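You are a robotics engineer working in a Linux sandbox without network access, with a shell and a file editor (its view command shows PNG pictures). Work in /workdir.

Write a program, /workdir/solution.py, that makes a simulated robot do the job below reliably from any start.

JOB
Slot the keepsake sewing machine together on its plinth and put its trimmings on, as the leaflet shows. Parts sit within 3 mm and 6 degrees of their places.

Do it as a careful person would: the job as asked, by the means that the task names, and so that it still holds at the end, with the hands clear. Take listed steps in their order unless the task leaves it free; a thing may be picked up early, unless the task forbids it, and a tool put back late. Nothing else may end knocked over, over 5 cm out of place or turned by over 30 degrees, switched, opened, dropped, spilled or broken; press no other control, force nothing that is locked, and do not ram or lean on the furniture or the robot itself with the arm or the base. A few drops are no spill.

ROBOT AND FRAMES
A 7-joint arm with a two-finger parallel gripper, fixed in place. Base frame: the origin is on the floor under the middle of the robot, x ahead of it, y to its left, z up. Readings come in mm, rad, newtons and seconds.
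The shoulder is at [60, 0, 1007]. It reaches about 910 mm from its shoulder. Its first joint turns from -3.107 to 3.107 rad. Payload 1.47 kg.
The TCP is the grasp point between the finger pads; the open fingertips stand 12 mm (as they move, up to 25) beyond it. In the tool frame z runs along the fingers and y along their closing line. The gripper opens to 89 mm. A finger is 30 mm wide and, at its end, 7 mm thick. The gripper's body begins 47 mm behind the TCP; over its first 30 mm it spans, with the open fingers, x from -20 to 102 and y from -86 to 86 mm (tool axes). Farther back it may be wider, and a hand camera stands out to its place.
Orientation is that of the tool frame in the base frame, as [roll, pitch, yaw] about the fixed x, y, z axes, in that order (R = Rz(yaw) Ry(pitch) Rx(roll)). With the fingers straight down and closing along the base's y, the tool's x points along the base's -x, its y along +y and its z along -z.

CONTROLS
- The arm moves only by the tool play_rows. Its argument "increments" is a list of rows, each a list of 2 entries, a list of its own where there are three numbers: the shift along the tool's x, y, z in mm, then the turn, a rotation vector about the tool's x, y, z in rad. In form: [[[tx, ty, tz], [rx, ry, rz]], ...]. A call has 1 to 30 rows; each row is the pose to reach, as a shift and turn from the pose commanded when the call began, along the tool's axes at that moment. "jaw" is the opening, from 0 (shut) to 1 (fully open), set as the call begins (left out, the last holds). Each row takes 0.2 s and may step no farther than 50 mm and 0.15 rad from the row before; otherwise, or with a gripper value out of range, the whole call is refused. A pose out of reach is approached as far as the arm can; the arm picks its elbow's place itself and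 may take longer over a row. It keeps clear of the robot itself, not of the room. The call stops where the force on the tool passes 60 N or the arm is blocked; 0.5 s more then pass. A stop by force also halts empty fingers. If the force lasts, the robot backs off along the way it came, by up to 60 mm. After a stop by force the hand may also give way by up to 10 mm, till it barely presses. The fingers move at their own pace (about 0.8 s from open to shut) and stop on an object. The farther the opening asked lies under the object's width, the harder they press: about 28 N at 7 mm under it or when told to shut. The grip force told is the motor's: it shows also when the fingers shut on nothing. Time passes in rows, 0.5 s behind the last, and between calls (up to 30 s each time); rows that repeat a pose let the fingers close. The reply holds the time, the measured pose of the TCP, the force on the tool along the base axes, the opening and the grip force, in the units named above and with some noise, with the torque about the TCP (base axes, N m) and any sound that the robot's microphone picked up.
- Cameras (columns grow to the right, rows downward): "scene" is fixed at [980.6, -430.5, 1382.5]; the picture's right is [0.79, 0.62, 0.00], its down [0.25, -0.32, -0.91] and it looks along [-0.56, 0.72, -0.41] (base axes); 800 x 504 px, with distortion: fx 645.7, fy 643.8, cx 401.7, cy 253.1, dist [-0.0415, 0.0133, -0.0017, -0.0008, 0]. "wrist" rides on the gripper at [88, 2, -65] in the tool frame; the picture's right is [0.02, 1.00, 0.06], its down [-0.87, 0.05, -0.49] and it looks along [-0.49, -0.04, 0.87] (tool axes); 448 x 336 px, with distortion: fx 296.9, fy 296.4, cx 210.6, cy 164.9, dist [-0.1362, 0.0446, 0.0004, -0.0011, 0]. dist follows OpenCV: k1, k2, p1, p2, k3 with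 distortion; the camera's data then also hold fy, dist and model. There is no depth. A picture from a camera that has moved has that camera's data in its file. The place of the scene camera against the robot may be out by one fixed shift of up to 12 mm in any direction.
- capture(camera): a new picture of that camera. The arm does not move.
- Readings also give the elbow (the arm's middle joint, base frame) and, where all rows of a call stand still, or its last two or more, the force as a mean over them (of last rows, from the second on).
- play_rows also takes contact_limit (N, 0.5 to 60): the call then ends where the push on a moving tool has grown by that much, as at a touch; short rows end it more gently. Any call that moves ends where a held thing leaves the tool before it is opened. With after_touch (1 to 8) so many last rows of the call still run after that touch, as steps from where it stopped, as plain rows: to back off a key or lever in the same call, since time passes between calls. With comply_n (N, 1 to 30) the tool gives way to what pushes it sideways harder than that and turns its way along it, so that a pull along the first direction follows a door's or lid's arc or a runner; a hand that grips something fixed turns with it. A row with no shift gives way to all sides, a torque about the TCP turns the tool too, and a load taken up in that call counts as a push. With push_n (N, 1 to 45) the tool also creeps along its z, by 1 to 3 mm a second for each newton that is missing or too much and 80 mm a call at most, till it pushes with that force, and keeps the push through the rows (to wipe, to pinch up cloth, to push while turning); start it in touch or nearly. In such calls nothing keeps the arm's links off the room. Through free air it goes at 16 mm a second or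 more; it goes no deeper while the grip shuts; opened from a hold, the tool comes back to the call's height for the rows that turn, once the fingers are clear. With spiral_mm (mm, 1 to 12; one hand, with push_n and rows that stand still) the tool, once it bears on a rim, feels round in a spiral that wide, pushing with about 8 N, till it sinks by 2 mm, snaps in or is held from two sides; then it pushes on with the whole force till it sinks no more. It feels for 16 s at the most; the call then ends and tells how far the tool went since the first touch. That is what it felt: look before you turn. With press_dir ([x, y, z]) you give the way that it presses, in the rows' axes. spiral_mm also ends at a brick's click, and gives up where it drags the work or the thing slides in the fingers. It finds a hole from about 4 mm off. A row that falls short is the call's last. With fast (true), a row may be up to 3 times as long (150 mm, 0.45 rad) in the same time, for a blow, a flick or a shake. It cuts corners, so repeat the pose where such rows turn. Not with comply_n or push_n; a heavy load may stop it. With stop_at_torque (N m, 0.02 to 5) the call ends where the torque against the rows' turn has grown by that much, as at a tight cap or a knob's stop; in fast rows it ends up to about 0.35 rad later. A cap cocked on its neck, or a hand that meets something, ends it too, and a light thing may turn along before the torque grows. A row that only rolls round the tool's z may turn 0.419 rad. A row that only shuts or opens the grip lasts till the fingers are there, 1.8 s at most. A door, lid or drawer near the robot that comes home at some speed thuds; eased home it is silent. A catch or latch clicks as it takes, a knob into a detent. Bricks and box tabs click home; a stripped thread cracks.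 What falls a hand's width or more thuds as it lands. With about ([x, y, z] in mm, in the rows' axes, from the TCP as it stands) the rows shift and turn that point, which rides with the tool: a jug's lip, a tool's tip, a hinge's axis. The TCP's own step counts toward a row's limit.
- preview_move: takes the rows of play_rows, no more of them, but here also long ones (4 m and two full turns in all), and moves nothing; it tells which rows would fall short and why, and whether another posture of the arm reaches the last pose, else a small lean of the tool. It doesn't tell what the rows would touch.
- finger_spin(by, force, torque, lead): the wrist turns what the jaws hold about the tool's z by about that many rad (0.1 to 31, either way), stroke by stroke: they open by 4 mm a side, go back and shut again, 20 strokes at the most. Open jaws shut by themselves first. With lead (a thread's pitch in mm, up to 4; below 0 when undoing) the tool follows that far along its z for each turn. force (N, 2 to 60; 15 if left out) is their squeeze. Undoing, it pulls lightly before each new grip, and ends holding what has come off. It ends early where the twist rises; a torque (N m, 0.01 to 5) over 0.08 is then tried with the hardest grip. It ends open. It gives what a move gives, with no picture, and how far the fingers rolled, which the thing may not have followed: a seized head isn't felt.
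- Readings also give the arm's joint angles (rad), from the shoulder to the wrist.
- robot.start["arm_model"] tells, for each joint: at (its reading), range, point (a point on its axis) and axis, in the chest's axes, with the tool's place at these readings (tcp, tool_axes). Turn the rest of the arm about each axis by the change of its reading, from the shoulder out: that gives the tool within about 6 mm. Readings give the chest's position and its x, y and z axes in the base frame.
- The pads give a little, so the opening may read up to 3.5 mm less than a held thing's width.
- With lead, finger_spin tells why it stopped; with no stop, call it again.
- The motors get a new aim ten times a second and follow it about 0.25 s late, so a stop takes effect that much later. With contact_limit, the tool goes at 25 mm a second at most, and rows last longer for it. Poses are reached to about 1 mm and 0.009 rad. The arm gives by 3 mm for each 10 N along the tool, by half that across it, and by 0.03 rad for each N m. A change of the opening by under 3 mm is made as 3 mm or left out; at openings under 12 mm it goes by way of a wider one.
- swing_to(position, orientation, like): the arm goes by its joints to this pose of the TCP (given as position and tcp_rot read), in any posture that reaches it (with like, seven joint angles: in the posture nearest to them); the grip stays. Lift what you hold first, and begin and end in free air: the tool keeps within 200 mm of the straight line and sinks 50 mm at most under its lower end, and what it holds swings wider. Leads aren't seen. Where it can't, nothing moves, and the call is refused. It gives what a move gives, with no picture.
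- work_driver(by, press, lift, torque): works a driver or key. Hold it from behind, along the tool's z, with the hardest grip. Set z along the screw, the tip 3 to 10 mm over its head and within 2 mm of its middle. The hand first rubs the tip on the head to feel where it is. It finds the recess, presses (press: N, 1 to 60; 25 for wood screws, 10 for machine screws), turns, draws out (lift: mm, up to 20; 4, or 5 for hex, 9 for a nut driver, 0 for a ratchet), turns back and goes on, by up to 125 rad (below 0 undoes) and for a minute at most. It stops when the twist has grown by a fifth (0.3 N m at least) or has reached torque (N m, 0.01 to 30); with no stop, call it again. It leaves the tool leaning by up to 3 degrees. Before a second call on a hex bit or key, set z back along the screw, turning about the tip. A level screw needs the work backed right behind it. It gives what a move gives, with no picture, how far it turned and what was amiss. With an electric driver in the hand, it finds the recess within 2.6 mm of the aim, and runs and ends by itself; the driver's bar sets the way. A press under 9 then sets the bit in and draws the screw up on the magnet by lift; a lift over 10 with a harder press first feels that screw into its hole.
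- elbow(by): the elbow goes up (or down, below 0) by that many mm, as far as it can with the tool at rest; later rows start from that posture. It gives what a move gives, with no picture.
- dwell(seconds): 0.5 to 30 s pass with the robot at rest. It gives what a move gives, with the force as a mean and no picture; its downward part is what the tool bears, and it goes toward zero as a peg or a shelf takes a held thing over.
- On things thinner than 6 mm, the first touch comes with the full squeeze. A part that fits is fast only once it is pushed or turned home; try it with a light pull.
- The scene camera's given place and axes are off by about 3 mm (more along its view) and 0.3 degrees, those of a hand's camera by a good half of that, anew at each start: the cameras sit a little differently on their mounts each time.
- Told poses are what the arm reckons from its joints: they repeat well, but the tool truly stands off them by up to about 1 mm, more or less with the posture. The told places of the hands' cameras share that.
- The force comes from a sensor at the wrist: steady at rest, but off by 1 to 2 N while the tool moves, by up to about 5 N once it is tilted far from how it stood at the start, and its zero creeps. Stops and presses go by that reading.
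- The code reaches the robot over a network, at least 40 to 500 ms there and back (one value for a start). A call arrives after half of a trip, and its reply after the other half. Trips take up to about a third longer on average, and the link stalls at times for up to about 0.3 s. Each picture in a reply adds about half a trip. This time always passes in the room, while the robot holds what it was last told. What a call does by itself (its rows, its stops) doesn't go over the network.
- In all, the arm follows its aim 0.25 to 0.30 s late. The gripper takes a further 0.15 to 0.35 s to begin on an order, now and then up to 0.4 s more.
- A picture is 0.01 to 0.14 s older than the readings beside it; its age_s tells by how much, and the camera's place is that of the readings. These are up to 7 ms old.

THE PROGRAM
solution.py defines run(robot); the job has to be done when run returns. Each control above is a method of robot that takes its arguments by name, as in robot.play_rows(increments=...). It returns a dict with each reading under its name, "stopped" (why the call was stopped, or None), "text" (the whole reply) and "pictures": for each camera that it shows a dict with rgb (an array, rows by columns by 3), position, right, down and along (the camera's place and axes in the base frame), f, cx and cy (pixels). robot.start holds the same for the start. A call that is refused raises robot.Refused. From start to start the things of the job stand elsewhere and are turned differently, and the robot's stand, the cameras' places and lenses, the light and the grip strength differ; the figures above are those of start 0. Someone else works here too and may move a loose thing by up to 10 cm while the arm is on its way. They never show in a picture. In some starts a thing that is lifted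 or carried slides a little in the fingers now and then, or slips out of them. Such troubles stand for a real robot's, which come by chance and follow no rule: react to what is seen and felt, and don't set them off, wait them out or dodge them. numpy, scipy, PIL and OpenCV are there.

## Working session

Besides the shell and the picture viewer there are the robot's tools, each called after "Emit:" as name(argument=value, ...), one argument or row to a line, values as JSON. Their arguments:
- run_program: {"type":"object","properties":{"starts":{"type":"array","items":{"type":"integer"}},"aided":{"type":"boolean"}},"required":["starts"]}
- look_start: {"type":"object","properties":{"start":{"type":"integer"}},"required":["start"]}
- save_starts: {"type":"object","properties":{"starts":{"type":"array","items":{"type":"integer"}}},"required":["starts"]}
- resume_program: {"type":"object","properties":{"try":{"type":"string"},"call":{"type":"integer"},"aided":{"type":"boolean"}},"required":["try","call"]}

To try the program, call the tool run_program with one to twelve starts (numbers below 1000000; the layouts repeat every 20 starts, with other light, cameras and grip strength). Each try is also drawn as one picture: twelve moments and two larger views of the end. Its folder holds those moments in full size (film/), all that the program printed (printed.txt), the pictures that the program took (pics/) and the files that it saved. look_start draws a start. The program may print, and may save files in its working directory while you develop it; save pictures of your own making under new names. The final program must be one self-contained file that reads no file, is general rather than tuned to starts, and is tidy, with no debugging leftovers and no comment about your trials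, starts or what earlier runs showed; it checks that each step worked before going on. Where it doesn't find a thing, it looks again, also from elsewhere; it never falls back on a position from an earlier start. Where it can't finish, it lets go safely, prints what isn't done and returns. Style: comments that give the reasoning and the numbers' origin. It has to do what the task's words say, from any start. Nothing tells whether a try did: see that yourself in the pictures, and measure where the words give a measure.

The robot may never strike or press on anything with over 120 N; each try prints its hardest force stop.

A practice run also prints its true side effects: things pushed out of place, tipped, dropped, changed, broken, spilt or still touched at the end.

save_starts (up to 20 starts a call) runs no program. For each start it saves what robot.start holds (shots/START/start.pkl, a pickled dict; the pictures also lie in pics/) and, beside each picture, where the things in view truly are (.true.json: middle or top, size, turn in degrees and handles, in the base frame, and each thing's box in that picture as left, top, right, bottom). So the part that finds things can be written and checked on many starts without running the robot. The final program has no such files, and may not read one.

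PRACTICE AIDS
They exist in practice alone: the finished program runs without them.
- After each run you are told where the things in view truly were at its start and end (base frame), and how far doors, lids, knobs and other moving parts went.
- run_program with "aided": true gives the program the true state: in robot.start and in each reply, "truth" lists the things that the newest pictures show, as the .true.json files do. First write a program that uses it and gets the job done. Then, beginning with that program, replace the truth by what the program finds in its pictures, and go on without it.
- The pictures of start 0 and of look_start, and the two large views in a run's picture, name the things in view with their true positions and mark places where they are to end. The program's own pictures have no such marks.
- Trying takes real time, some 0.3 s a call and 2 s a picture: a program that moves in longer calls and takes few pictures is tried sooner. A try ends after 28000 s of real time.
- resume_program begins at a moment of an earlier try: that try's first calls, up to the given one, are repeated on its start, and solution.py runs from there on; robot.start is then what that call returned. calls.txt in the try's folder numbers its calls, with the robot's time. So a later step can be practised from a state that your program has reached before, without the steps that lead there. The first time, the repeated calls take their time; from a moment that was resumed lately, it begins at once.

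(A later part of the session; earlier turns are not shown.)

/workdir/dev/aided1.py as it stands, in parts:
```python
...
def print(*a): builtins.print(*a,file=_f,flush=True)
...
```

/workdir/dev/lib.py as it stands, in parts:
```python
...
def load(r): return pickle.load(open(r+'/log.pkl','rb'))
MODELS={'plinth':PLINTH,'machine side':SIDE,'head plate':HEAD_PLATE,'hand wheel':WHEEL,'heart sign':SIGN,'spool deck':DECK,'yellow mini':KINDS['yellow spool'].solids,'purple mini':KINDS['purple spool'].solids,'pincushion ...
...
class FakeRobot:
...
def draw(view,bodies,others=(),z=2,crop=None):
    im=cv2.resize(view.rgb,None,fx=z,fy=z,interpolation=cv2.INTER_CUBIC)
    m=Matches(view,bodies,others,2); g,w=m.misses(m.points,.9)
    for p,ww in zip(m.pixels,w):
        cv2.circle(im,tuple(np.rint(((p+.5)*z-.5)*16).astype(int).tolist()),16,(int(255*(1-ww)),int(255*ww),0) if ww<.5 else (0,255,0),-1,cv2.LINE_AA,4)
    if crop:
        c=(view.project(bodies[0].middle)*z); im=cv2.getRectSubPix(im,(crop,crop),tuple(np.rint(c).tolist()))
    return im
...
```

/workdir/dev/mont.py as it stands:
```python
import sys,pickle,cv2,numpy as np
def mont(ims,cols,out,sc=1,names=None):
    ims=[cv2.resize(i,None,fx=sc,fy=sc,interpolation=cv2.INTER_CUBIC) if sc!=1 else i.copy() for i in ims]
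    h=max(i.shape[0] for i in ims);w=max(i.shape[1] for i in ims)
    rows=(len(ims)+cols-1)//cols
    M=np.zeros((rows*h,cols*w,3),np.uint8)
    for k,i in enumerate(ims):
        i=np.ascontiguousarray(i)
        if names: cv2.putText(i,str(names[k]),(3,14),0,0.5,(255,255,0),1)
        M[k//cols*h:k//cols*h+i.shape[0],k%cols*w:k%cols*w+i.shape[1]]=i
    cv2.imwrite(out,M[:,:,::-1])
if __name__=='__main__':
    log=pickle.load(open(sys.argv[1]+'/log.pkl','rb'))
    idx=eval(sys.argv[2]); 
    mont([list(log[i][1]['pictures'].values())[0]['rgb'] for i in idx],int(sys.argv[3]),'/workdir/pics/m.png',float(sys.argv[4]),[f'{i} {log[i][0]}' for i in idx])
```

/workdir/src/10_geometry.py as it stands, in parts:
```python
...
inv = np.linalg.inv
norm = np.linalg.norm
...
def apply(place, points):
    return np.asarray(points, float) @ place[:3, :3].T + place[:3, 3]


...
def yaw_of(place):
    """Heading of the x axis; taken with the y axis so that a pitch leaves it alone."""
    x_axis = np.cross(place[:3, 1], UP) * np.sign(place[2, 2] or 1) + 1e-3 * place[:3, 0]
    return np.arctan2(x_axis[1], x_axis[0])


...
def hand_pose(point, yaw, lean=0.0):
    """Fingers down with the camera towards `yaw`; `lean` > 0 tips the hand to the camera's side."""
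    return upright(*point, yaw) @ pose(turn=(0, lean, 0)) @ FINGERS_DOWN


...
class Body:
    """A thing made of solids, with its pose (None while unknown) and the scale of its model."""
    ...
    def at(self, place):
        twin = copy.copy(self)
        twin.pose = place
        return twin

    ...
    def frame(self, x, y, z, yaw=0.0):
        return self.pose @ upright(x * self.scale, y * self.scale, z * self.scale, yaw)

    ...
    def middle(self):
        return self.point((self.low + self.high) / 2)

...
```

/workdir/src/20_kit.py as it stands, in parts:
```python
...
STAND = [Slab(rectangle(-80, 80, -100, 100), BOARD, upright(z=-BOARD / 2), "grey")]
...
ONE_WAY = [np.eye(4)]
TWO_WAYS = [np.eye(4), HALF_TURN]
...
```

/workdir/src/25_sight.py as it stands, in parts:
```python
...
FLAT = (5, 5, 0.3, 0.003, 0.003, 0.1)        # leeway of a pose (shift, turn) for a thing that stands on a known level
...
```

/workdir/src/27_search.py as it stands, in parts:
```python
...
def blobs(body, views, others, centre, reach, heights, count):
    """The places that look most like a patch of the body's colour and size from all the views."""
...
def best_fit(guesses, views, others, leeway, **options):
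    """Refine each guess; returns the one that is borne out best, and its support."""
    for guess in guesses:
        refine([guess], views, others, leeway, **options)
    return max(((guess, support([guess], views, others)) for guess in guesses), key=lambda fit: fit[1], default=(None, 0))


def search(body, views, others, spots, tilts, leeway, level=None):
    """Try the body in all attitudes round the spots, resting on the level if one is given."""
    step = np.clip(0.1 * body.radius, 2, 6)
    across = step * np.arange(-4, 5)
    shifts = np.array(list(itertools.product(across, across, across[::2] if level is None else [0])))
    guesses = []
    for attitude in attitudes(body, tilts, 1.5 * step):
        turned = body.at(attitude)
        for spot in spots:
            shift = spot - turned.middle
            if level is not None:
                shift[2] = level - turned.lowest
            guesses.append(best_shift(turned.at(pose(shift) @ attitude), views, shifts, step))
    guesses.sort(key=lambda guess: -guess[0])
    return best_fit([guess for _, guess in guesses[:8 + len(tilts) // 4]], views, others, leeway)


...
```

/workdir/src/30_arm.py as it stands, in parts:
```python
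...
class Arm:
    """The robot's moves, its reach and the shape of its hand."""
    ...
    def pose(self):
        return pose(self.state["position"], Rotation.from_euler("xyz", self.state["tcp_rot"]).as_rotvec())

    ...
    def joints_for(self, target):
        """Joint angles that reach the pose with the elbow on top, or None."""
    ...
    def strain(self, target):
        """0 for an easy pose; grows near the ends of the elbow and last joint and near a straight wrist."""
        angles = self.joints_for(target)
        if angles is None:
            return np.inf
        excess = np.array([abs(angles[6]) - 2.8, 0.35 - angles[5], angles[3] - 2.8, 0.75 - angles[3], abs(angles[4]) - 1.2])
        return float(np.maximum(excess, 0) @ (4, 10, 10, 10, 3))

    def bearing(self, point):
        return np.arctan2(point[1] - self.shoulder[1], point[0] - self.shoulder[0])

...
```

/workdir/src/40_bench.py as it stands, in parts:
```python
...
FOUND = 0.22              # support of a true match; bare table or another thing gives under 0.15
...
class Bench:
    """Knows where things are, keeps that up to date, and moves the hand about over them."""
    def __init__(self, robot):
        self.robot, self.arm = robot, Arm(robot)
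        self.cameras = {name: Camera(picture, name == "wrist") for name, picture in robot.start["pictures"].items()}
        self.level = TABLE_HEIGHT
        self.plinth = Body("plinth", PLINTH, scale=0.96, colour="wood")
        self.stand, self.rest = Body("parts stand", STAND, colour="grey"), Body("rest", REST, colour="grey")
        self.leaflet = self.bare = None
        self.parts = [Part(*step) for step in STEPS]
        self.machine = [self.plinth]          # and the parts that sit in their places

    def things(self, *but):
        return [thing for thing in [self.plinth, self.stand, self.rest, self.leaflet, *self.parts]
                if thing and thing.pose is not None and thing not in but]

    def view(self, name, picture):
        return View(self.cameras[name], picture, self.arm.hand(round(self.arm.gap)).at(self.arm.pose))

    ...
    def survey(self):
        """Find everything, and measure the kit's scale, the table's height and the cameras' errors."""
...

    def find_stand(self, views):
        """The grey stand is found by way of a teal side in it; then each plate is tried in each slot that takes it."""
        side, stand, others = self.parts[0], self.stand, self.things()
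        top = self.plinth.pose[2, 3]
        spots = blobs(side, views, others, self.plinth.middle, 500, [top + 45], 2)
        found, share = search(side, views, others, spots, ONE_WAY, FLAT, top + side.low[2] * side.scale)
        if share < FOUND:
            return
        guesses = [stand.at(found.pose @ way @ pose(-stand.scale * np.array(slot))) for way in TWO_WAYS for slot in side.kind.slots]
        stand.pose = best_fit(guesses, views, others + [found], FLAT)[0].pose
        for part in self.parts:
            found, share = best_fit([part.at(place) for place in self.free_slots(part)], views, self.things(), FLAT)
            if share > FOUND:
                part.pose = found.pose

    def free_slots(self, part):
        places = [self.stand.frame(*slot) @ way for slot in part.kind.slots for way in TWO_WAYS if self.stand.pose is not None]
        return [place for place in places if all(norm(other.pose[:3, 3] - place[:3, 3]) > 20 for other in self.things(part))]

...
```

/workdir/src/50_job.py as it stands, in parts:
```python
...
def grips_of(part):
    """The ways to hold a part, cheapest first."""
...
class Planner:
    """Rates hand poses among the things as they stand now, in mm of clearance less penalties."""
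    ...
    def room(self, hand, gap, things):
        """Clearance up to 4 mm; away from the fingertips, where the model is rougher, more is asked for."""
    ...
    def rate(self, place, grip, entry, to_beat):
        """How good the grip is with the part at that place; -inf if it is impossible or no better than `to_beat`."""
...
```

```bash
cd /workdir && cat src/50_job.py dev/harness.py dev/lib.py dev/surv1.py dev/build.sh
```

```text
# ------------------------------------------------------------- choosing a grip

# Where on the pads a pinch may lie: across them, back from their tip, and what that costs in mm of
# clearance.  A flat part on the table is only reached by the tip or, leaning, by a corner.
CONTACTS = [(0, 7, 0), (0, 4, 0.6), (9, 6, 0.6), (-9, 6, 0.6), (0, 1.4, 2), (13, 1.9, 2.5), (-13, 1.9, 2.5)]
MOST_LEAN = 1.0           # beyond this the hand's body meets the table
BACK_OFF = upright(z=-40)     # the straight run along the fingers before a grip and after letting go

Grip = namedtuple("Grip", "cost pose width opening")      # pose: the closed hand's, in the part's frame
Target = namedtuple("Target", "base poses entry")         # poses of the part, in the frame of the base


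def grips_of(part):
    """The ways to hold a part, cheapest first."""
    grips = []
    for rank, pinch in enumerate(part.kind.pinches):
        width = pinch.width * part.scale
        for flip, lean, (across, back, cost), (play, tight) in itertools.product(
                (0,) if part.round else (0, np.pi), np.arange(-15, 17) * np.pi / 16, CONTACTS, ((10, 0), (6, 0.5))):
            hand = hand_pose(part.scale * np.array([pinch.x, 0, pinch.z]), pinch.way + flip, lean)
            # Under 12 mm the jaws get to an opening by way of a wider one.
            if width + play > 12.5:
                grips.append(Grip(rank + cost + tight + 2 * abs(lean), hand @ upright(-across, 0, back - fingertip(width)), width, round(width + play)))
    return sorted(grips, key=lambda grip: grip.cost)


class Planner:
    """Rates hand poses among the things as they stand now, in mm of clearance less penalties."""

    def __init__(self, bench, part):
        self.arm, self.level, self.part, self.others = bench.arm, bench.level, part, bench.things(part)

    def room(self, hand, gap, things):
        """Clearance up to 4 mm; away from the fingertips, where the model is rougher, more is asked for."""
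        skin = self.arm.skin(gap)
        points, doubt = apply(hand, skin), np.clip((fingertip(gap) - skin[:, 2]) / 30, 1, 2.5)
        room = min(4, ((points[:, 2] - self.level) / doubt).min())
        for thing in things:
            near = norm(points - thing.middle, axis=1) < thing.radius + 10
            if room > 0 and near.any():
                room = min(room, (thing.distance(points[near]) / doubt[near]).min())
        return room

    def rate(self, place, grip, entry, to_beat):
        """How good the grip is with the part at that place; -inf if it is impossible or no better than `to_beat`."""
        hand, closed = place @ grip.pose, round(grip.width)
        if np.pi - tilt_of(hand) > MOST_LEAN:
            return -np.inf
        score = 4
        for step, gap in [(hand @ upright(z=-back), grip.opening) for back in (0, 20, 40)] + [
                (hand, closed), (raised(hand, entry + 8), closed), (raised(hand, 60), closed), (raised(hand @ BACK_OFF, 40), grip.opening)]:
            score = min(score, self.room(step, gap, self.others))
            if score <= max(0, to_beat):
                return -np.inf
        skin, eye = self.part.at(place).skin(6), (hand @ BACK_OFF @ self.arm.mount)[:3, 3]
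        hidden = np.any([thing.hides(skin, eye, -0.3) for thing in self.others], axis=0).mean()
        return score - 2 * max(0, hidden - 0.3) - max(self.arm.strain(hand), self.arm.strain(raised(hand @ BACK_OFF, 30)))

    def best_place(self, places, grip, entry, to_beat, heading):
        """The best of the places for this grip, with a small liking for a hand that stays near `heading`."""
        best = (-np.inf, None)
        turns = [0.15 * abs(wrap(yaw_of(place @ grip.pose) - heading)) for place in places]
        for i in np.argsort(turns):
            score = self.rate(places[i], grip, entry, max(to_beat, best[0]) + turns[i]) - turns[i]
            if score > best[0]:
                best = (score, places[i])
        return best

    def transfer(self, target):
        """The grip that suits best both where the part lies and at the target: (grip, the part's pose for it), or None."""
        part, alone = self.part, self.part.at(np.eye(4))
        if part.round and tilt_of(part.pose) > 0.1:          # count its spin from where its y axis is level
            part.pose = part.pose @ upright(yaw=np.arctan2(part.pose[2, 1], part.pose[2, 0]))
        sources = [part.pose @ twin for twin in part.kind.twins]
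        goals = [target.base.pose @ place for place in target.poses]
        best, plan = -np.inf, None
        for grip in grips_of(part):
            if 3.7 - grip.cost < best:
                break
            if not all(min((place @ grip.pose)[2, 2] for place in places) < -np.cos(MOST_LEAN) for places in (sources, goals)):
                continue
            if alone.distance(apply(grip.pose, self.arm.skin(grip.opening))).min() < 1.5:
                continue
            there, goal = self.best_place(goals, grip, target.entry, best + grip.cost, yaw_of(self.arm.pose))
            if goal is not None:
                here, source = self.best_place(sources, grip, 12, best + grip.cost, yaw_of(goal @ grip.pose))
                if min(here, there) - grip.cost > best:
                    best, plan = min(here, there) - grip.cost, (grip, source)
        return plan


# --------------------------------------------------------------------- the job

class Job:
    def __init__(self, robot):
        self.bench = Bench(robot)
        self.arm = self.bench.arm
        self.held = None          # pose of the part in the hand, in the tool frame

    def seat(self, part):
        plinth = self.bench.plinth
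        return Target(plinth, [inv(plinth.pose) @ plinth.frame(*part.seat) @ twin for twin in part.kind.twins], part.entry)

    def stopovers(self, part):
        """Places from which a badly lying part can be taken anew, the most upright first."""
        bench = self.bench
        if slots := bench.free_slots(part):
            yield Target(bench.stand, [inv(bench.stand.pose) @ place for place in slots], 12)
        # Set down on its edge at a lesser tilt, a part drops onto its foot; a plate drops flat.
        tilts = (np.pi / 2, 1.0) if part.kind.slots else (0, 0.5, np.pi / 2) if part.round else (0, 0.5, 0.8, 1.1)
        spot = bench.free_spot(part)
        for tilt in tilts:
            turns = [(0, tilt, 0)] if part.round else [(tilt, 0, 0), (-tilt, 0, 0)]
            tilted = [part.at(yaw @ pose(turn=turn) @ way) for yaw in ANY_WAY[::2] for turn in turns for way in TWO_WAYS]
            yield Target(spot, [pose(-np.r_[twin.middle[:2], twin.lowest]) @ twin.pose for twin in tilted], 0)

    def pick(self, part, grip):
        arm, bench = self.arm, self.bench
        # One picture from beside the part, since a plate is edge on from above, and one from just over it.
        ready = part.pose @ grip.pose @ BACK_OFF
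        bench.travel(ready @ upright(0, 50 * np.sign(ready[:3, 1] @ (arm.shoulder - ready[:3, 3])), -30))
        views = [bench.look()]
        arm.set_gap(grip.opening)
        bench.travel(ready)
        arm.go([ready], 15)
        views.append(bench.look())
        seen = views[1].sees(part.skin(6), bench.things(part)).mean() > 0.5
        if not bench.track(part, views) or seen and support([part], views[1:], bench.things(part)) < FOUND / 2:
            raise Setback(f"the {part.name} is not where it was")
        hand = part.pose @ grip.pose
        arm.go([hand @ upright(z=-28)], 8)
        if arm.feel(hand, 5) and norm(arm.pose[:3, 3] - hand[:3, 3]) > 2.5:
            raise Setback(f"the fingers met something beside the {part.name}")
        arm.set_gap(0)
        # The pads give, so the opening may read up to 3.5 mm short.
        if not max(2, grip.width - 4) < arm.gap < grip.width + 2.5:
            raise Setback(f"the fingers missed the {part.name}")
        # Closing squares the part to the pads and centres it between them.
        held = inv(arm.pose) @ part.pose
        self.held = about((0, 0, 18), np.cross((held @ grip.pose)[:3, 1], (0, 1, 0))) @ held
        self.held[1, 3] -= apply(self.held @ grip.pose, (0, 0, 18))[1]
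        arm.go([raised(arm.pose, 16)], 5)

    def check_hold(self, part, views):
        """See whether the part has slid or turned between the pads, and how far."""
        hand, others = self.arm.pose, self.bench.things(part)
        part.pose, axes = hand @ self.held, hand[:3, :3]
        steady, share = best_fit([part.at(part.pose)], views, others, (0.05, 0.05, 0.05, 0, 0.001, 0), axes=axes, reach=3)
        shifts = np.array(list(itertools.product(np.arange(-14, 15, 2), [0], np.arange(-8, 25, 2)))) @ axes.T
        turned = [part.at(hand @ about((0, 0, 15), (0, angle, 0)) @ self.held) for angle in np.arange(-0.3, 0.31, 0.05)]
        guesses = sorted((best_shift(twin, views, shifts, 2) for twin in turned), key=lambda guess: -guess[0])
        slid, better = best_fit([part.at(part.pose)] + [guess for _, guess in guesses[:4]], views, others, (2, 0.05, 2, 0, 0.03, 0), axes=axes)
        if better > max(FOUND, 1.15 * share + 0.03):
            part.pose, self.held = slid.pose, inv(hand) @ slid.pose

    def bring(self, part, grip, target):
        """Carry the part to just over the target; returns the pose that it is to have there, in the base's frame."""
        arm, bench, base = self.arm, self.bench, target.base
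        for _ in range(3):
            part.pose = arm.pose @ self.held
            goals = [base.pose @ place for place in target.poses]
            _, goal = Planner(bench, part).best_place(goals, grip, target.entry, -np.inf, yaw_of(arm.pose))
            if goal is None:
                break
            place = inv(base.pose) @ goal
            bench.travel(raised(goal, target.entry + 25) @ inv(self.held), part)
            views = [bench.look()]
            self.check_hold(part, views + [bench.look("scene")])
            if base is bench.plinth and not bench.track_machine(views):
                bench.find_machine(views + [bench.look("scene")])
            elif base is bench.stand:
                bench.track(base, views)
            if norm((base.pose @ place - goal)[:3, 3]) < 5:
                arm.go([raised(base.pose @ place, target.entry + 7) @ inv(self.held)], 8)
                views.append(bench.look())
                self.check_hold(part, views[1:])
                if base is bench.plinth:
                    bench.track_machine(views)
                return place
        raise Setback(f"there is no room to put the {part.name} down")

    def insert(self, part, target, place):
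        """Lower the part by feel; where it bears too early, try again a little to each side."""
        arm = self.arm
        for aside in [(0, 0), (0, 0), (1.5, 0), (-1.5, 0), (0, 1.5), (0, -1.5), (3, 0), (-3, 0)]:
            home = target.base.pose @ place @ inv(self.held)
            home[:3, 3] += apply(upright(yaw=yaw_of(home)), (*aside, 0))
            arm.go([raised(home, target.entry + 3)], 3)
            arm.feel(raised(home, -2), 4)
            # Once it has entered, a firm push takes it home; the arm gives by 3 mm for each 10 N.
            if arm.pose[2, 3] - home[2, 3] < target.entry - 3:
                arm.feel(raised(home, -5), 12)
            if arm.pose[2, 3] - home[2, 3] < 1.5 or not target.entry:
                return
            arm.go([raised(home, target.entry + 7)], 4)
            views = [self.bench.look()]
            self.check_hold(part, views + [self.bench.look("scene")])
            self.bench.track_machine(views)
        raise Setback(f"the {part.name} does not go in")

    def let_go(self, opening):
        self.held = None
        self.arm.set_gap(opening)
        self.arm.go([self.arm.pose @ BACK_OFF], 8)

    def sits(self, part, views):
        """Whether the pictures show the part in its place, well within the 3 mm and 6 degrees that are allowed."""
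        bench = self.bench
        part.pose = bench.plinth.frame(*part.seat)
        bench.track_machine(views)
        part.pose = bench.plinth.frame(*part.seat)
        found, share = best_fit([part.at(raised(part.pose, height)) for height in (0, 4, 8)], views, bench.things(part),
                                (0.1, 0.1, 1, 0.003, 0.003, 0.003))
        return share > FOUND and norm(found.middle - part.middle) < 2.2 and tilt_of(found.pose) < 0.07

    def move_part(self, part):
        """One go at a part: to its seat if a grip allows, else to a stopover.  True if it then sits."""
        bench, planner, seat = self.bench, Planner(self.bench, part), self.seat(part)
        for target in itertools.chain([seat], self.stopovers(part)):
            if plan := planner.transfer(target):
                break
        else:
            raise Setback(f"no grip reaches the {part.name}")
        grip, part.pose = plan
        self.pick(part, grip)
        place = self.bring(part, grip, target)
        self.insert(part, target, place)
        part.pose = target.base.pose @ place
        self.let_go(grip.opening)
        if target is seat and (self.sits(part, [bench.look()]) or self.sits(part, bench.look_round(part, 2))):
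            return True
        if target is seat or not bench.track(part, bench.look_round(part, 2)):
            raise Setback(f"the {part.name} did not stay as it was put")
        return False

    def fit(self, part):
        bench, surprised = self.bench, part.pose is None
        for _ in range(7):
            try:
                if surprised:
                    views, surprised = bench.take_stock(), False
                    if part.pose is None:
                        bench.hunt(part, views)
                if self.move_part(part):
                    bench.machine.append(part)
                    return
            except Setback as setback:
                print(f"Looking again: {setback}.")
                surprised = True
                self.let_go(max(14, self.arm.gap + 6))
        raise Setback(f"the {part.name} could not be put in its place")


def run(robot):
    job = Job(robot)
    bench = job.bench
    try:
        bench.survey()
        for part in bench.parts:
            job.fit(part)
    except Setback as setback:
        missing = [part.name for part in bench.parts if part not in bench.machine]
        print(f"Stopped: {setback}.  Not done: {', '.join(missing)}.")
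    bench.travel(job.arm.home)

# ===== development harness (not part of the final program) =====
import pickle, time, traceback, types
_f=open('dbg.txt','w'); _log=[]; _truth={}; _t0=time.time(); _run=run; _job=[]; _events=[]
np.set_printoptions(precision=2,suppress=True,linewidth=200)
def dbg(*a): print(*a,file=_f,flush=True)
_KEY={'side':'machine side','yellow spool':'yellow mini','purple spool':'purple mini','rest':'grey rest','leaflet':'keepsake'}
class _Robot:
    def __init__(s,r): s.r=r; s.start=r.start; s.Refused=r.Refused; s.last=r.start; _log.append(('start',r.start))
    def __getattr__(s,n):
        def call(**k):
            rep=getattr(s.r,n)(**k)
            if n=='capture': _log.append(('p%d'%len(_log),{**s.last,**rep}))
            else:
                s.last=rep
                odd=[l for l in rep['text'].split('\n') if l.startswith(('heard','out of reach'))]
                if odd or rep['stopped'] and 'as was asked' not in rep['stopped']: dbg('     !',n,odd,rep['stopped'],'z=%.0f'%rep['position'][2])
            return rep
        return call
def _err(b,back=1):
    ts=[t for _,r in _log[-back:] for t in r.get('truth',[]) if _KEY.get(b.name,b.name) in t['name']]
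    if b.pose is None: return 'NONE'
    if not ts: return '@%s t%.0f'%(b.middle.round(),np.degrees(tilt_of(b.pose)))
    t=min(ts[::-1],key=lambda t:norm(t['centre']-b.middle)); return 'err%s t%.0f/%d'%((b.middle-t['centre']).round(1),np.degrees(tilt_of(b.pose)),t['tilt'])
def _snap(tag,**k):
    b=_job[0].bench
    _events.append(dict(tag=tag,n=len(_log),level=b.level,scale=b.plinth.scale,fix={n:c.fix for n,c in b.cameras.items()},held=_job[0].held,state={k:v for k,v in b.arm.state.items() if k!='pictures'},
        poses=[t.pose for t in [b.plinth,b.stand,b.rest]+b.parts],leaflet=b.leaflet and (b.leaflet.pose,b.leaflet.high[0]*2),built=[b.parts.index(p) for p in b.machine[1:]],**k))
def _wrap(cls,name,after=None):
    old=getattr(cls,name)
    def new(s,*a,**k):
        b=_job[0].bench; t=time.time()
        _snap(name,args=[b.parts.index(x) if isinstance(x,Part) and x in b.parts else [v.n for v in x] if isinstance(x,list) and x and isinstance(x[0],View) else tuple(x) if isinstance(x,Grip) else None for x in a])
        e=len(_events)-1; r=old(s,*a,**k)
        if after: dbg('  [e%d p%d] %s'%(e,len(_log)-1,name),*after(s,r,*a),*(['(%.0fs)'%(time.time()-t)] if time.time()-t>8 else []))
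        return r
    setattr(cls,name,new)
_view=Bench.view
def _v(s,*a): v=_view(s,*a); v.n=len(_log)-1; return v
Bench.view=_v
_sup=[]; _support=support; _best=best_fit; _fits=[]
def support(*a): r=_support(*a); _sup.append(round(float(r),2)); return r
def best_fit(*a,**k): r=_best(*a,**k); _fits.append((r[0],round(float(r[1]),2))); return r
def _rel(a,b): d=b@inv(a); return np.r_[(b-a)[:3,3],np.degrees(turn_of(d))].round(1)
_wrap(Bench,'survey',lambda s,r:['level %.1f scale %.3f'%(s.level,s.plinth.scale),[f[1] for f in _fits]]+['\n      %s %s'%(b.name,_err(b,99)) for b in [s.plinth,s.stand,s.rest]+s.parts])
_wrap(Bench,'track',lambda s,r,t,v:[t.name,r,_fits[-1][1],_err(t,len(v))])
_wrap(Bench,'track_machine',lambda s,r,v:[r,_sup[-1],_rel(_events[-1]['poses'][0],s.plinth.pose)[[0,1,2,5]],_err(s.plinth,len(v))])
_wrap(Bench,'find_machine',lambda s,r,v:[_fits[-1][1],_err(s.plinth,len(v))])
_wrap(Bench,'hunt',lambda s,r,p,v:[p.name,[f[1] for f in _fits[-3:]],_err(p,3)])
_wrap(Planner,'transfer',lambda s,r,t:[s.part.name,'->',t.base.name]+([None] if r is None else ['cost %.1f w%.0f open%d lean %.2f room %.1f'%(r[0].cost,r[0].width,r[0].opening,np.pi-tilt_of(r[1]@r[0].pose),s.room(r[1]@r[0].pose,r[0].opening,s.others))]))
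_wrap(Job,'pick',lambda s,r,p,g:['gap',s.arm.gap])
_wrap(Job,'check_hold',lambda s,r,p,v:['SLID' if _events[-1]['held'] is not s.held else '',[f[1] for f in _fits[-2:]],_rel(_events[-1]['held'],inv(s.arm.pose)@_fits[-1][0].pose)[[0,1,2,4]],_err(p,len(v))])
_wrap(Job,'sits',lambda s,r,p,v:[r,_fits[-1][1],_rel(p.pose,_fits[-1][0].pose),_err(p,len(v))])
_ins=Job.insert; _feel=Arm.feel; _home=[None]
def _insert(s,part,target,place):
    _home[0]=lambda:(target.base.pose@place@inv(s.held))[2,3]
    try: return _ins(s,part,target,place)
    finally: _home[0]=None
Job.insert=_insert
def _f2(s,t,force):
    r=_feel(s,t,force)
    if _home[0] or r: dbg('     feel',force,r,'left %.1f'%(s.pose[2,3]-(_home[0]() if _home[0] else t[2,3])),s.state['ft_force'])
    return r
Arm.feel=_f2
_fit=Job.fit
def _fit2(s,p): dbg('==',p.name,'t=%.0f real=%.0f'%(s.arm.state['time_s'],time.time()-_t0),np.round(s.arm.state['joint angles'],1)); return _fit(s,p)
Job.fit=_fit2
def _sb(s,*a): Exception.__init__(s,*a); dbg('  SETBACK',*a)
Setback.__init__=_sb
_init=Job.__init__
def _i(s,r): _job.append(s); _init(s,r)
Job.__init__=_i
def run(robot):
    r=_Robot(robot)
    try:
        _run(r)
        b=_job[0].bench; dbg('END t=%.0f real=%.0f built %d'%(b.arm.state['time_s'],time.time()-_t0,len(b.machine)-1))
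    except Exception: dbg('CRASH',traceback.format_exc()); raise
    finally: pickle.dump(_log,open('log.pkl','wb')); pickle.dump(_events,open('events.pkl','wb'))
"""exec the src files into one namespace for offline work"""
import pickle,glob,sys,time,json,os
sys.path.insert(0,'/workdir/dev')
from mont import mont
for _p in sorted(glob.glob('/workdir/src/*.py')): exec(compile(open(_p).read(),_p,'exec'))
np.set_printoptions(precision=2,suppress=True,linewidth=170)
RUNS=sorted(glob.glob('/workdir/runs/009_*'))+['/workdir/runs/008_start%d'%i for i in (20,24,29)]
def load(r): return pickle.load(open(r+'/log.pkl','rb'))
MODELS={'plinth':PLINTH,'machine side':SIDE,'head plate':HEAD_PLATE,'hand wheel':WHEEL,'heart sign':SIGN,'spool deck':DECK,'yellow mini':KINDS['yellow spool'].solids,'purple mini':KINDS['purple spool'].solids,'pincushion':PINCUSHION,'thimble':THIMBLE,'parts stand':STAND,'grey rest':REST}
def tb(t,name,solids,s,flip=0):
    b=Body(name,solids,None,s); b.pose=upright(*t['centre'],np.radians(t['yaw'])+flip)@pose(-(b.low+b.high)/2*s); b.tilt=t['tilt']; return b
def tscale(rep):
    g=lambda n:[t for t in rep['truth'] if n in t['name']]
    return (g('plinth')[0]['size'][0]+g('plinth')[0]['size'][1]+g('machine side')[0]['size'][0]+g('machine side')[0]['size'][2])/(270+138+99)
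def tbodies(rep,s): return [tb(t,k,m,s) for t in rep['truth'] for k,m in MODELS.items() if k in t['name']]
class FakeRobot:
    def __init__(s,start): s.start=start
def mkviews(log):
    arm=Arm(FakeRobot(log[0][1])); D=dict(log)
    cams={'wrist':Camera(D['over1']['pictures']['wrist'],True),'scene':Camera(log[0][1]['pictures']['scene'],False)}
    cache={}
    def V(n):
        if n not in cache:
            rep=D[n]; arm.state=rep; k=list(rep['pictures'])[0]
            v=View(cams[k],rep['pictures'][k],arm.hand(round(arm.gap)).at(arm.pose)); v.rgb=rep['pictures'][k]['rgb']; v.rep=rep; v.name=n; cache[n]=v
        return cache[n]
    return arm,cams,V
def draw(view,bodies,others=(),z=2,crop=None):
    im=cv2.resize(view.rgb,None,fx=z,fy=z,interpolation=cv2.INTER_CUBIC)
    m=Matches(view,bodies,others,2); g,w=m.misses(m.points,.9)
    for p,ww in zip(m.pixels,w):
        cv2.circle(im,tuple(np.rint(((p+.5)*z-.5)*16).astype(int).tolist()),16,(int(255*(1-ww)),int(255*ww),0) if ww<.5 else (0,255,0),-1,cv2.LINE_AA,4)
    if crop:
        c=(view.project(bodies[0].middle)*z); im=cv2.getRectSubPix(im,(crop,crop),tuple(np.rint(c).tolist()))
    return im
def rel(a,b): d=inv(a)@b; return np.r_[d[:3,3],np.degrees(turn_of(d))]
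KEY={'plinth':'wood','machine side':'teal','head plate':'pink','hand wheel':'gold','heart sign':'red','spool deck':'cream','yellow mini':'yellow','purple mini':'purple','pincushion':'plush','thimble':'silver','parts stand':'grey','grey rest':'grey'}
from lib import *
# replay the survey on logged pictures
_bf=best_fit; fits=[]
def best_fit(*a,**k): r=_bf(*a,**k); fits.append(round(float(r[1]),2)); return r
for r in (sorted(glob.glob('/workdir/runs/010_*')))[int(sys.argv[1])::2]:
    log=load(r); b=Bench(FakeRobot(log[0][1])); it=iter(log[1:]); t=time.time(); fits.clear()
    def look(name='wrist'):
        n,rep=next(it); b.arm.state=rep; return b.view(name,rep['pictures'][name])
    b.look=look; b.arm.go=lambda *a:None; b.arm.lift_elbow=lambda:None
    b.survey(); T=[t for _,rep in log for t in rep['truth']]
    K={'side':'machine side','yellow spool':'yellow mini','purple spool':'purple mini'}
    print(r[-2:],fits,'%.0fs'%(time.time()-t),rel(np.eye(4),b.cameras['scene'].fix))
    print('  ',[(x.name[:4],None if x.pose is None else round(float(min(norm(t['centre']-x.middle) for t in T if K.get(x.name,x.name) in t['name'])),1)) for x in [b.plinth,b.stand,b.rest]+b.parts])
    job=Job(b.robot); job.bench=b; job.arm=b.arm
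    for p in b.parts:
        t=time.time(); P=Planner(b,p); pl=P.transfer(job.seat(p))
        if pl:
            g=pl[0]; sc,goal=P.best_place([b.plinth.pose@x for x in job.seat(p).poses],g,p.entry,-np.inf,0)
        print('    ',p.name,pl and 'cost %.1f w%.0f open%d lean %.2f room %.1f %.1f'%(g.cost,g.width,g.opening,np.pi-tilt_of(pl[1]@g.pose),P.room(pl[1]@g.pose,g.opening,P.others),P.room(goal@g.pose,g.opening,P.others)),'%.0fs'%(time.time()-t),flush=True)
        p.pose=b.plinth.frame(*p.seat)
#!/bin/bash
# build.sh [extra files]: joins the sources into solution.py
cd /workdir; python - "$@" <<'P'
import glob,sys
open('solution.py','w').write('\n\n\n'.join(open(p).read().strip('\n') for p in sorted(glob.glob('src/*.py'))+sys.argv[1:])+'\n')
P
cd /tmp && python -c "import sys; sys.path.insert(0,'/workdir'); import solution" && wc -l /workdir/solution.py
```

View /workdir/start0/pics/000_scene.png

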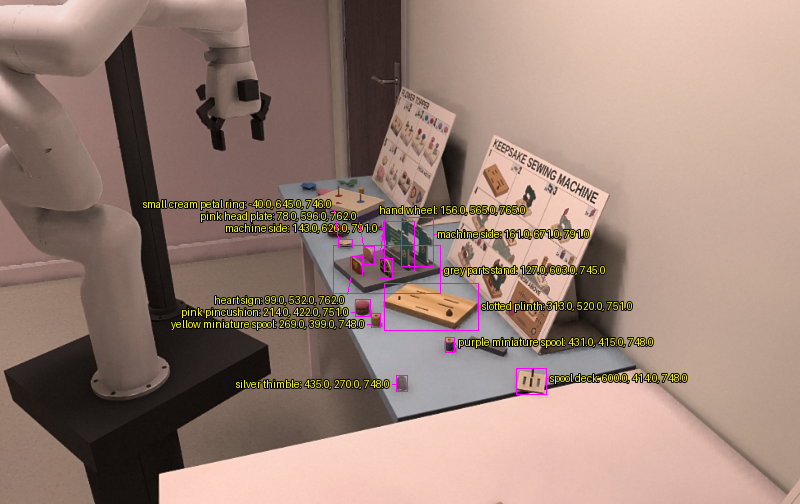

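```bash
cd /workdir/dev && cat > surv2.py <<'E'
import lib
from lib import *
_bf=best_fit; fits=[]
def bf(*a,**k): r=_bf(*a,**k); fits.append(round(float(r[1]),2)); return r
lib.best_fit=bf
r=sorted(glob.glob('/workdir/runs/010_*'))[int(sys.argv[1])]
log=load(r); b=Bench(FakeRobot(log[0][1])); it=iter(log[1:]); t=time.time()
def look(name='wrist'):
    n,rep=next(it); b.arm.state=rep; v=b.view(name,rep['pictures'][name]); v.rgb=rep['pictures'][name]['rgb']; return v
b.look=look; b.arm.go=lambda *a:None; b.arm.lift_elbow=lambda:None
class Stop(Exception): pass
def fs(views):
    self=b
    side, stand, others = self.parts[0], self.stand, self.things()
    top = self.plinth.pose[2, 3]
    spots = blobs(side, views, others, self.plinth.middle, 500, [top + 45], 2)
    print(spots,[(t['centre'],t['yaw']) for t in log[0][1]['truth'] if 'side' in t['name'] or 'stand' in t['name']],top,self.level)
    found, share = search(side, views, others, spots, ONE_WAY, FLAT, top + side.low[2] * side.scale)
    print(found.middle,np.degrees(yaw_of(found.pose)),share)
    cv2.imwrite('/workdir/pics/m.png',np.vstack([np.hstack([draw(v,[found],others,1) for v in views[k:k+3]]) for k in (0,3,6)])[...,::-1])
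    raise Stop
b.find_stand=fs
try: b.survey()
except Stop: pass
E
python surv2.py 1
```

```text
[[403.45 513.37 800.47]
 [352.45 582.37 800.47]] [([382.0, 543.0, 792.0], -53.0), ([344.0, 515.0, 792.0], -53.0)] 755.4701757718797 740.2231673993006
[372.23 555.42 792.59] -53.91770981729077 0.1550526020228717
```

View /workdir/pics/m.png

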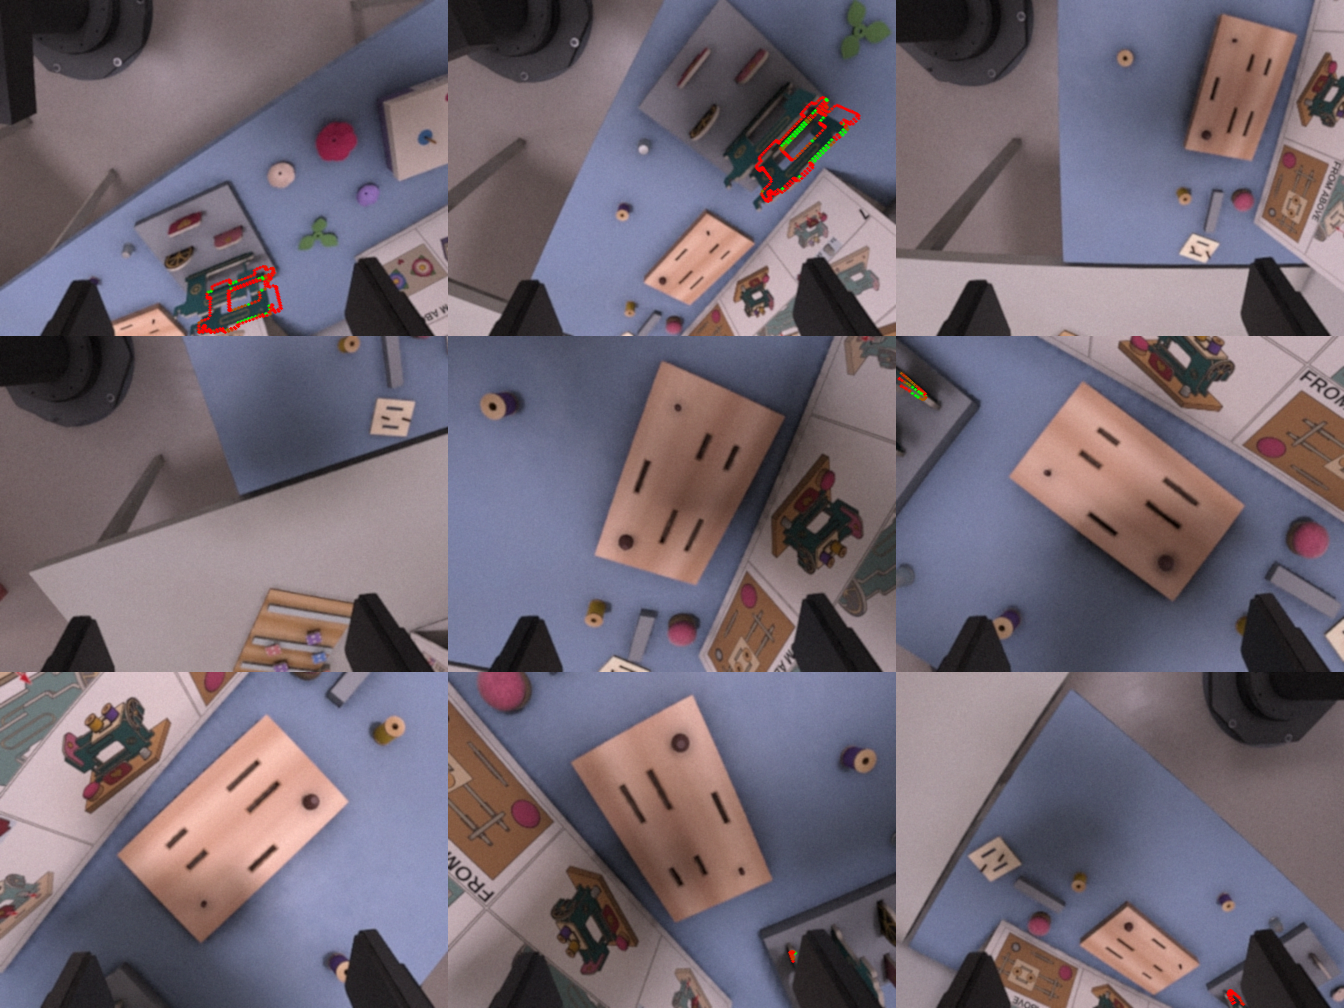

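```bash
cd /workdir && python - <<'E'
import re
p='src/27_search.py'; s=open(p).read()
s=s.replace('''def search(body, views, others, spots, tilts, leeway, level=None):
    """Try the body in all attitudes round the spots, resting on the level if one is given."""
    step = np.clip(0.1 * body.radius, 2, 6)
    across = step * np.arange(-4, 5)
    shifts = np.array(list(itertools.product(across, across, across[::2] if level is None else [0])))
''','''def search(body, views, others, spots, tilts, leeway, level=None, reach=None):
    """Try the body in all attitudes within reach of the spots, resting on the level if one is given."""
    step = np.clip(0.1 * body.radius, 2, 6)
    count = round((reach or 0.5 * body.radius) / step)
    across = np.arange(-count, count + 1)
    shifts = step * np.array(list(itertools.product(across, across, (-4, -2, 0, 2, 4) if level is None else [0])))
''')
open(p,'w').write(s)
p='src/40_bench.py'; s=open(p).read()
a=s.index('    def find_stand'); b=s.index('    def free_slots')
s=s[:a]+'''    def find_stand(self, views):
        """The teal sides give the grey stand away, and tell its back; then each plate is tried in each slot that takes it."""
        stand, others = self.stand, self.things()
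        spots = blobs(stand, views, others, self.plinth.middle, 500, [self.level + 60], 2)
        found, share = search(stand, views, others, spots, ONE_WAY, FLAT, self.level, 85)
        if share < FOUND:
            return
        sides = min(apply(inv(found.pose), spots), key=norm)
        stand.pose = found.pose @ TWO_WAYS[int(sides[1] < 0)]
        for part in self.parts:
            found, share = best_fit([part.at(place) for place in self.free_slots(part)], views, self.things(), FLAT)
            if share > FOUND:
                part.pose = found.pose

'''+s[b:]
s=s.replace('Body("parts stand", STAND, colour="grey")','Body("parts stand", STAND, colour="teal")')
open(p,'w').write(s)
p='dev/surv1.py'; s=open(p).read()
s=s.replace("from lib import *","import lib\nfrom lib import *").replace("def best_fit(*a,**k): r=_bf(*a,**k); fits.append(round(float(r[1]),2)); return r","def bf(*a,**k): r=_bf(*a,**k); fits.append(round(float(r[1]),2)); return r\nlib.best_fit=bf")
open(p,'w').write(s)
E
cd dev; (python surv1.py 0 > /tmp/a.txt 2>&1 & python surv1.py 1 > /tmp/b.txt 2>&1; wait); cat /tmp/a.txt /tmp/b.txt
```

```text
26 [0.67, 0.32, 0.42, 0.39, 0.4, 0.39, 0.0, 0.0, 0.0, 0.0, 0.0, 0.48, 0.52, 0.53, 0.42, 0.38, 0.54, 0.45] 29s [-6.89 -3.8   1.53 -0.09  0.12 -0.06]
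   [('plin', 2.8), ('part', 2.4), ('rest', 185.3), ('side', 1.9), ('side', 1.7), ('head', 1.8), ('hand', 1.9), ('spoo', 2.2), ('yell', 2.2), ('purp', 2.1), ('thim', 1.7), ('pinc', 1.4), ('hear', 2.6)]
     side cost 0.0 w4 open14 lean 0.00 room 4.0 4.0 0s
     side cost 4.3 w33 open43 lean 0.39 room 4.0 4.0 7s
     head plate cost 0.6 w4 open14 lean 0.00 room 4.0 4.0 0s
     hand wheel cost 0.6 w4 open14 lean 0.00 room 4.0 4.0 0s
     spool deck cost 0.0 w33 open43 lean 0.00 room 4.0 4.0 0s
     yellow spool cost 0.0 w17 open27 lean 0.00 room 3.4 3.6 0s
     purple spool cost 0.0 w17 open27 lean 0.00 room 4.0 3.8 0s
     thimble cost 2.9 w17 open27 lean 0.20 room 4.0 4.0 6s
     pincushion cost 0.6 w31 open41 lean 0.00 room 4.0 3.9 1s
     heart sign cost 1.5 w52 open58 lean 0.19 room 4.0 3.5 3s
28 [0.57, 0.43, 0.44, 0.42, 0.49, 0.47, 0.0, 0.0, 0.0, 0.0, 0.0, 0.55, 0.47, 0.52, 0.34, 0.37, 0.56, 0.47] 27s [-0.05 -4.5   8.7  -0.07 -0.3  -0.07]
   [('plin', 1.0), ('part', 0.5), ('rest', 246.4), ('side', 1.9), ('side', 1.3), ('head', 0.8), ('hand', 1.1), ('spoo', 1.3), ('yell', 1.1), ('purp', 1.7), ('thim', 1.1), ('pinc', 0.8), ('hear', 1.7)]
     side cost 0.0 w4 open14 lean 0.00 room 4.0 4.0 0s
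     side cost 0.0 w4 open14 lean 0.00 room 4.0 1.5 0s
     head plate cost 0.6 w4 open14 lean 0.00 room 4.0 4.0 0s
     hand wheel cost 0.6 w4 open14 lean 0.00 room 4.0 4.0 0s
     spool deck cost 0.0 w33 open43 lean 0.00 room 4.0 4.0 0s
     yellow spool cost 0.0 w18 open28 lean 0.00 room 4.0 3.8 0s
     purple spool cost 4.5 w18 open24 lean 0.98 room 0.7 0.7 36s
     thimble cost 2.5 w17 open27 lean 0.00 room 4.0 3.7 6s
     pincushion cost 0.6 w31 open41 lean 0.00 room 4.0 3.9 1s
     heart sign cost 1.5 w53 open59 lean 0.20 room 4.0 3.4 3s
27 [0.61, 0.47, 0.41, 0.39, 0.43, 0.39, 0.0, 0.0, 0.0, 0.0, 0.0, 0.51, 0.51, 0.57, 0.49, 0.39, 0.57, 0.4] 26s [ 4.04 -2.32 -5.    0.11 -0.27  0.01]
   [('plin', 0.8), ('part', 0.5), ('rest', 1.8), ('side', 0.7), ('side', 0.8), ('head', 0.7), ('hand', 1.1), ('spoo', 1.3), ('yell', 0.7), ('purp', 0.7), ('thim', 1.7), ('pinc', 1.6), ('hear', 1.2)]
     side cost 0.0 w4 open14 lean 0.00 room 4.0 4.0 0s
     side cost 0.0 w4 open14 lean 0.00 room 4.0 1.0 0s
     head plate cost 0.6 w4 open14 lean 0.00 room 4.0 4.0 0s
     hand wheel cost 0.6 w4 open14 lean 0.00 room 4.0 4.0 0s
     spool deck cost 0.0 w32 open42 lean 0.00 room 4.0 4.0 0s
     yellow spool cost 0.0 w17 open27 lean 0.00 room 4.0 3.3 0s
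     purple spool cost 0.0 w17 open27 lean 0.00 room 4.0 3.5 0s
     thimble cost 2.5 w17 open27 lean 0.00 room 4.0 3.8 6s
     pincushion cost 0.6 w30 open40 lean 0.00 room 4.0 3.9 1s
     heart sign cost 2.9 w51 open61 lean 0.19 room 4.0 4.0 4s
30 [0.75, 0.35, 0.42, 0.4, 0.43, 0.42, 0.0, 0.0, 0.0, 0.0, 0.0, 0.46, 0.6, 0.42, 0.51, 0.33, 0.61, 0.49] 27s [-7.69 -0.3   4.05  0.07 -0.12 -0.09]
   [('plin', 1.4), ('part', 2.2), ('rest', 288.7), ('side', 1.5), ('side', 1.6), ('head', 2.0), ('hand', 1.8), ('spoo', 1.4), ('yell', 2.5), ('purp', 1.4), ('thim', 1.1), ('pinc', 2.0), ('hear', 1.8)]
     side cost 0.0 w4 open14 lean 0.00 room 4.0 4.0 0s
     side cost 0.0 w4 open14 lean 0.00 room 4.0 1.3 0s
     head plate cost 0.6 w4 open14 lean 0.00 room 4.0 4.0 0s
     hand wheel cost 0.6 w4 open14 lean 0.00 room 4.0 4.0 0s
     spool deck cost 0.0 w33 open43 lean 0.00 room 4.0 4.0 0s
     yellow spool cost 1.0 w17 open27 lean 0.20 room 4.0 4.0 2s
     purple spool cost 0.0 w17 open27 lean 0.00 room 4.0 3.8 0s
     thimble cost 0.6 w17 open27 lean 0.00 room 4.0 2.3 4s
     pincushion cost 1.0 w31 open41 lean 0.20 room 4.0 4.0 2s
     heart sign cost 1.5 w52 open58 lean 0.20 room 4.0 3.5 1s
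```

```bash
cd /workdir/dev && cat > surv3.py <<'E'
import lib
from lib import *
def bench_for(i):
    r=sorted(glob.glob('/workdir/runs/010_*'))[i]
    log=load(r); b=Bench(FakeRobot(log[0][1])); it=iter(log[1:])
    def look(name='wrist'):
        n,rep=next(it); b.arm.state=rep; return b.view(name,rep['pictures'][name])
    b.look=look; b.arm.go=lambda *a:None; b.arm.lift_elbow=lambda:None
    b.survey(); return b,log
i=int(sys.argv[1]); b,log=bench_for(i); arm=b.arm
print(b.rest.middle,{(t['name'],tuple(t['centre'])) for _,rep in log for t in rep['truth'] if 'rest' in t['name']},b.plinth.scale)
if i==0:
    b.parts[0].pose=b.plinth.frame(*b.parts[0].seat); p=b.parts[1]; P=Planner(b,p)
    for g in grips_of(p)[:6]:
        print(g.cost,[(round(P.rate(pl,g,11,-9),2),round(P.room(pl@g.pose,g.opening,P.others),2),arm.joints_for(pl@g.pose)) for pl in (p.pose,b.plinth.frame(*p.seat))])
else:
    p=b.parts[6]; print(p.middle,norm(p.middle[:2]-arm.shoulder[:2]), arm.model['range'])
    for lean in (0,.2,.4,.6,.8):
        for head,sg in ((0,-1),(np.pi,1)):
            h=hand_pose(p.middle+(0,0,15),arm.bearing(p.middle)+head,sg*lean); print(lean,head,arm.joints_for(h),arm.strain(h))
E
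(python surv3.py 0 > /tmp/a.txt 2>&1 & python surv3.py 2 > /tmp/b.txt 2>&1; wait); cat /tmp/a.txt /tmp/b.txt
```

```text
[593.98 528.74 753.98] {('grey rest', (618.0, 345.0, 755.0))} 0.9691521804865441
0.0 [(-inf, 4, None), (np.float64(1.32), np.float64(1.32), array([ 0.85,  0.79,  0.  ,  1.24, -0.  ,  1.11,  1.77]))]
0.0 [(-inf, 4, None), (np.float64(1.32), np.float64(1.32), array([ 0.85,  0.79,  0.  ,  1.24, -0.  ,  1.11, -1.37]))]
0.39269908169872414 [(-inf, 4, None), (np.float64(1.32), np.float64(1.32), array([ 0.92,  0.85,  0.  ,  1.14, -0.2 ,  1.21,  1.91]))]
0.39269908169872414 [(-inf, 4, None), (np.float64(1.32), np.float64(1.32), array([0.79, 0.76, 0.  , 1.3 , 0.22, 1.06, 1.6 ]))]
0.39269908169872414 [(-inf, 4, None), (np.float64(1.32), np.float64(1.32), array([ 0.79,  0.77,  0.  ,  1.3 ,  0.22,  1.06, -1.55]))]
0.39269908169872414 [(-inf, 4, None), (np.float64(1.32), np.float64(1.32), array([ 0.92,  0.85,  0.  ,  1.14, -0.2 ,  1.21, -1.23]))]
[640.29 444.07 741.22] {('grey rest', (745.0, 221.0, 743.0))} 0.9772206130140052
[840.63 262.98 745.62] 823.7405913574543 [[-3.05433, 3.05433], [-2.02458, 2.05949], [-3.05433, 3.05433], [-0.05236, 3.15905], [-3.05433, 3.05433], [-1.65806, 3.10669], [-3.05433, 3.05433]]
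0 0 None inf
0 3.141592653589793 None inf
0.2 0 None inf
0.2 3.141592653589793 None inf
0.4 0 None inf
0.4 3.141592653589793 None inf
0.6 0 [0.32 1.25 0.   0.93 0.   0.37 0.  ] 0.0
0.6 3.141592653589793 [ 0.32  1.25  0.    0.93  0.    0.37 -3.14] 1.366145703799548
0.8 0 [ 0.32  1.22  0.    1.12 -0.    0.01  0.  ] 3.448363583026574
0.8 3.141592653589793 [ 0.32  1.22  0.    1.12 -0.    0.01 -3.14] 4.814552900405729
```

```bash
cd /workdir/dev && cat > reach1.py <<'E'
from lib import *
for i in range(20):
    s=pickle.load(open(f'/workdir/shots/{i}/start.pkl','rb')); arm=Arm(FakeRobot(s))
    T=[t for f in glob.glob(f'/workdir/shots/{i}/pics/*.true.json') for t in (lambda j:j if isinstance(j,list) else j['things'])(json.load(open(f)))]
    D={(t['name'],round(norm(np.array(t['centre'][:2])-arm.shoulder[:2]))) for t in T if any(k in t['name'] for k in MODELS)}
    print(i,sorted([(d,n) for n,d in D if d>650 or 'plinth' in n],reverse=True))
for z in (760,800,840,880,920):
    print(z,[max(r for r in range(600,950,5) if arm.joints_for(hand_pose((60,r,z),np.pi/2,-l)) is not None) for l in (0,.1,.2,.4,.6)],[max(r for r in range(600,950,5) if arm.strain(hand_pose((60,r,z),np.pi/2,-l))==0) for l in (0,.2,.4)])
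print(np.array(arm.model['point']),arm.model['tcp'])
E
python reach1.py
```

```text
0 [(681, 'spool deck'), (679, 'machine side'), (579, 'slotted plinth')]
1 [(521, 'slotted plinth')]
2 [(519, 'slotted plinth')]
3 [(539, 'slotted plinth')]
4 [(532, 'slotted plinth')]
5 [(686, 'yellow miniature spool'), (559, 'slotted plinth')]
6 [(745, 'machine side'), (696, 'machine side'), (663, 'slotted plinth'), (656, 'grey rest'), (654, 'pink head plate')]
7 [(698, 'pink pincushion'), (692, 'spool deck'), (627, 'slotted plinth')]
8 [(825, 'purple miniature spool'), (680, 'machine side'), (661, 'spool deck'), (603, 'slotted plinth')]
9 [(508, 'slotted plinth')]
10 [(713, 'yellow miniature spool'), (529, 'slotted plinth')]
11 [(500, 'slotted plinth')]
12 [(416, 'slotted plinth')]
13 [(416, 'slotted plinth')]
14 [(562, 'slotted plinth')]
15 [(407, 'slotted plinth')]
16 [(748, 'grey rest'), (723, 'silver thimble'), (696, 'machine side'), (646, 'slotted plinth')]
17 [(669, 'machine side'), (609, 'slotted plinth')]
18 [(729, 'machine side'), (686, 'machine side'), (679, 'silver thimble'), (665, 'grey parts stand'), (664, 'pink head plate'), (614, 'slotted plinth')]
19 [(557, 'slotted plinth')]
760 [725, 750, 770, 810, 845] [715, 760, 800]
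800 [720, 745, 770, 815, 850] [710, 760, 805]
840 [720, 745, 770, 815, 850] [710, 760, 800]
880 [710, 740, 765, 810, 850] [700, 750, 800]
920 [705, 730, 755, 805, 845] [690, 745, 795]
[[  60.     0.     0. ]
 [  60.     0.     0. ]
 [  -0.5 -159.4  238.2]
 [  39.4 -136.7  263.6]
 [ 312.6   80.8  300.4]
 [ 312.6   80.8  300.4]
 [ 368.5  132.3  203.4]] [368.6, 132.3, 53.6]
```

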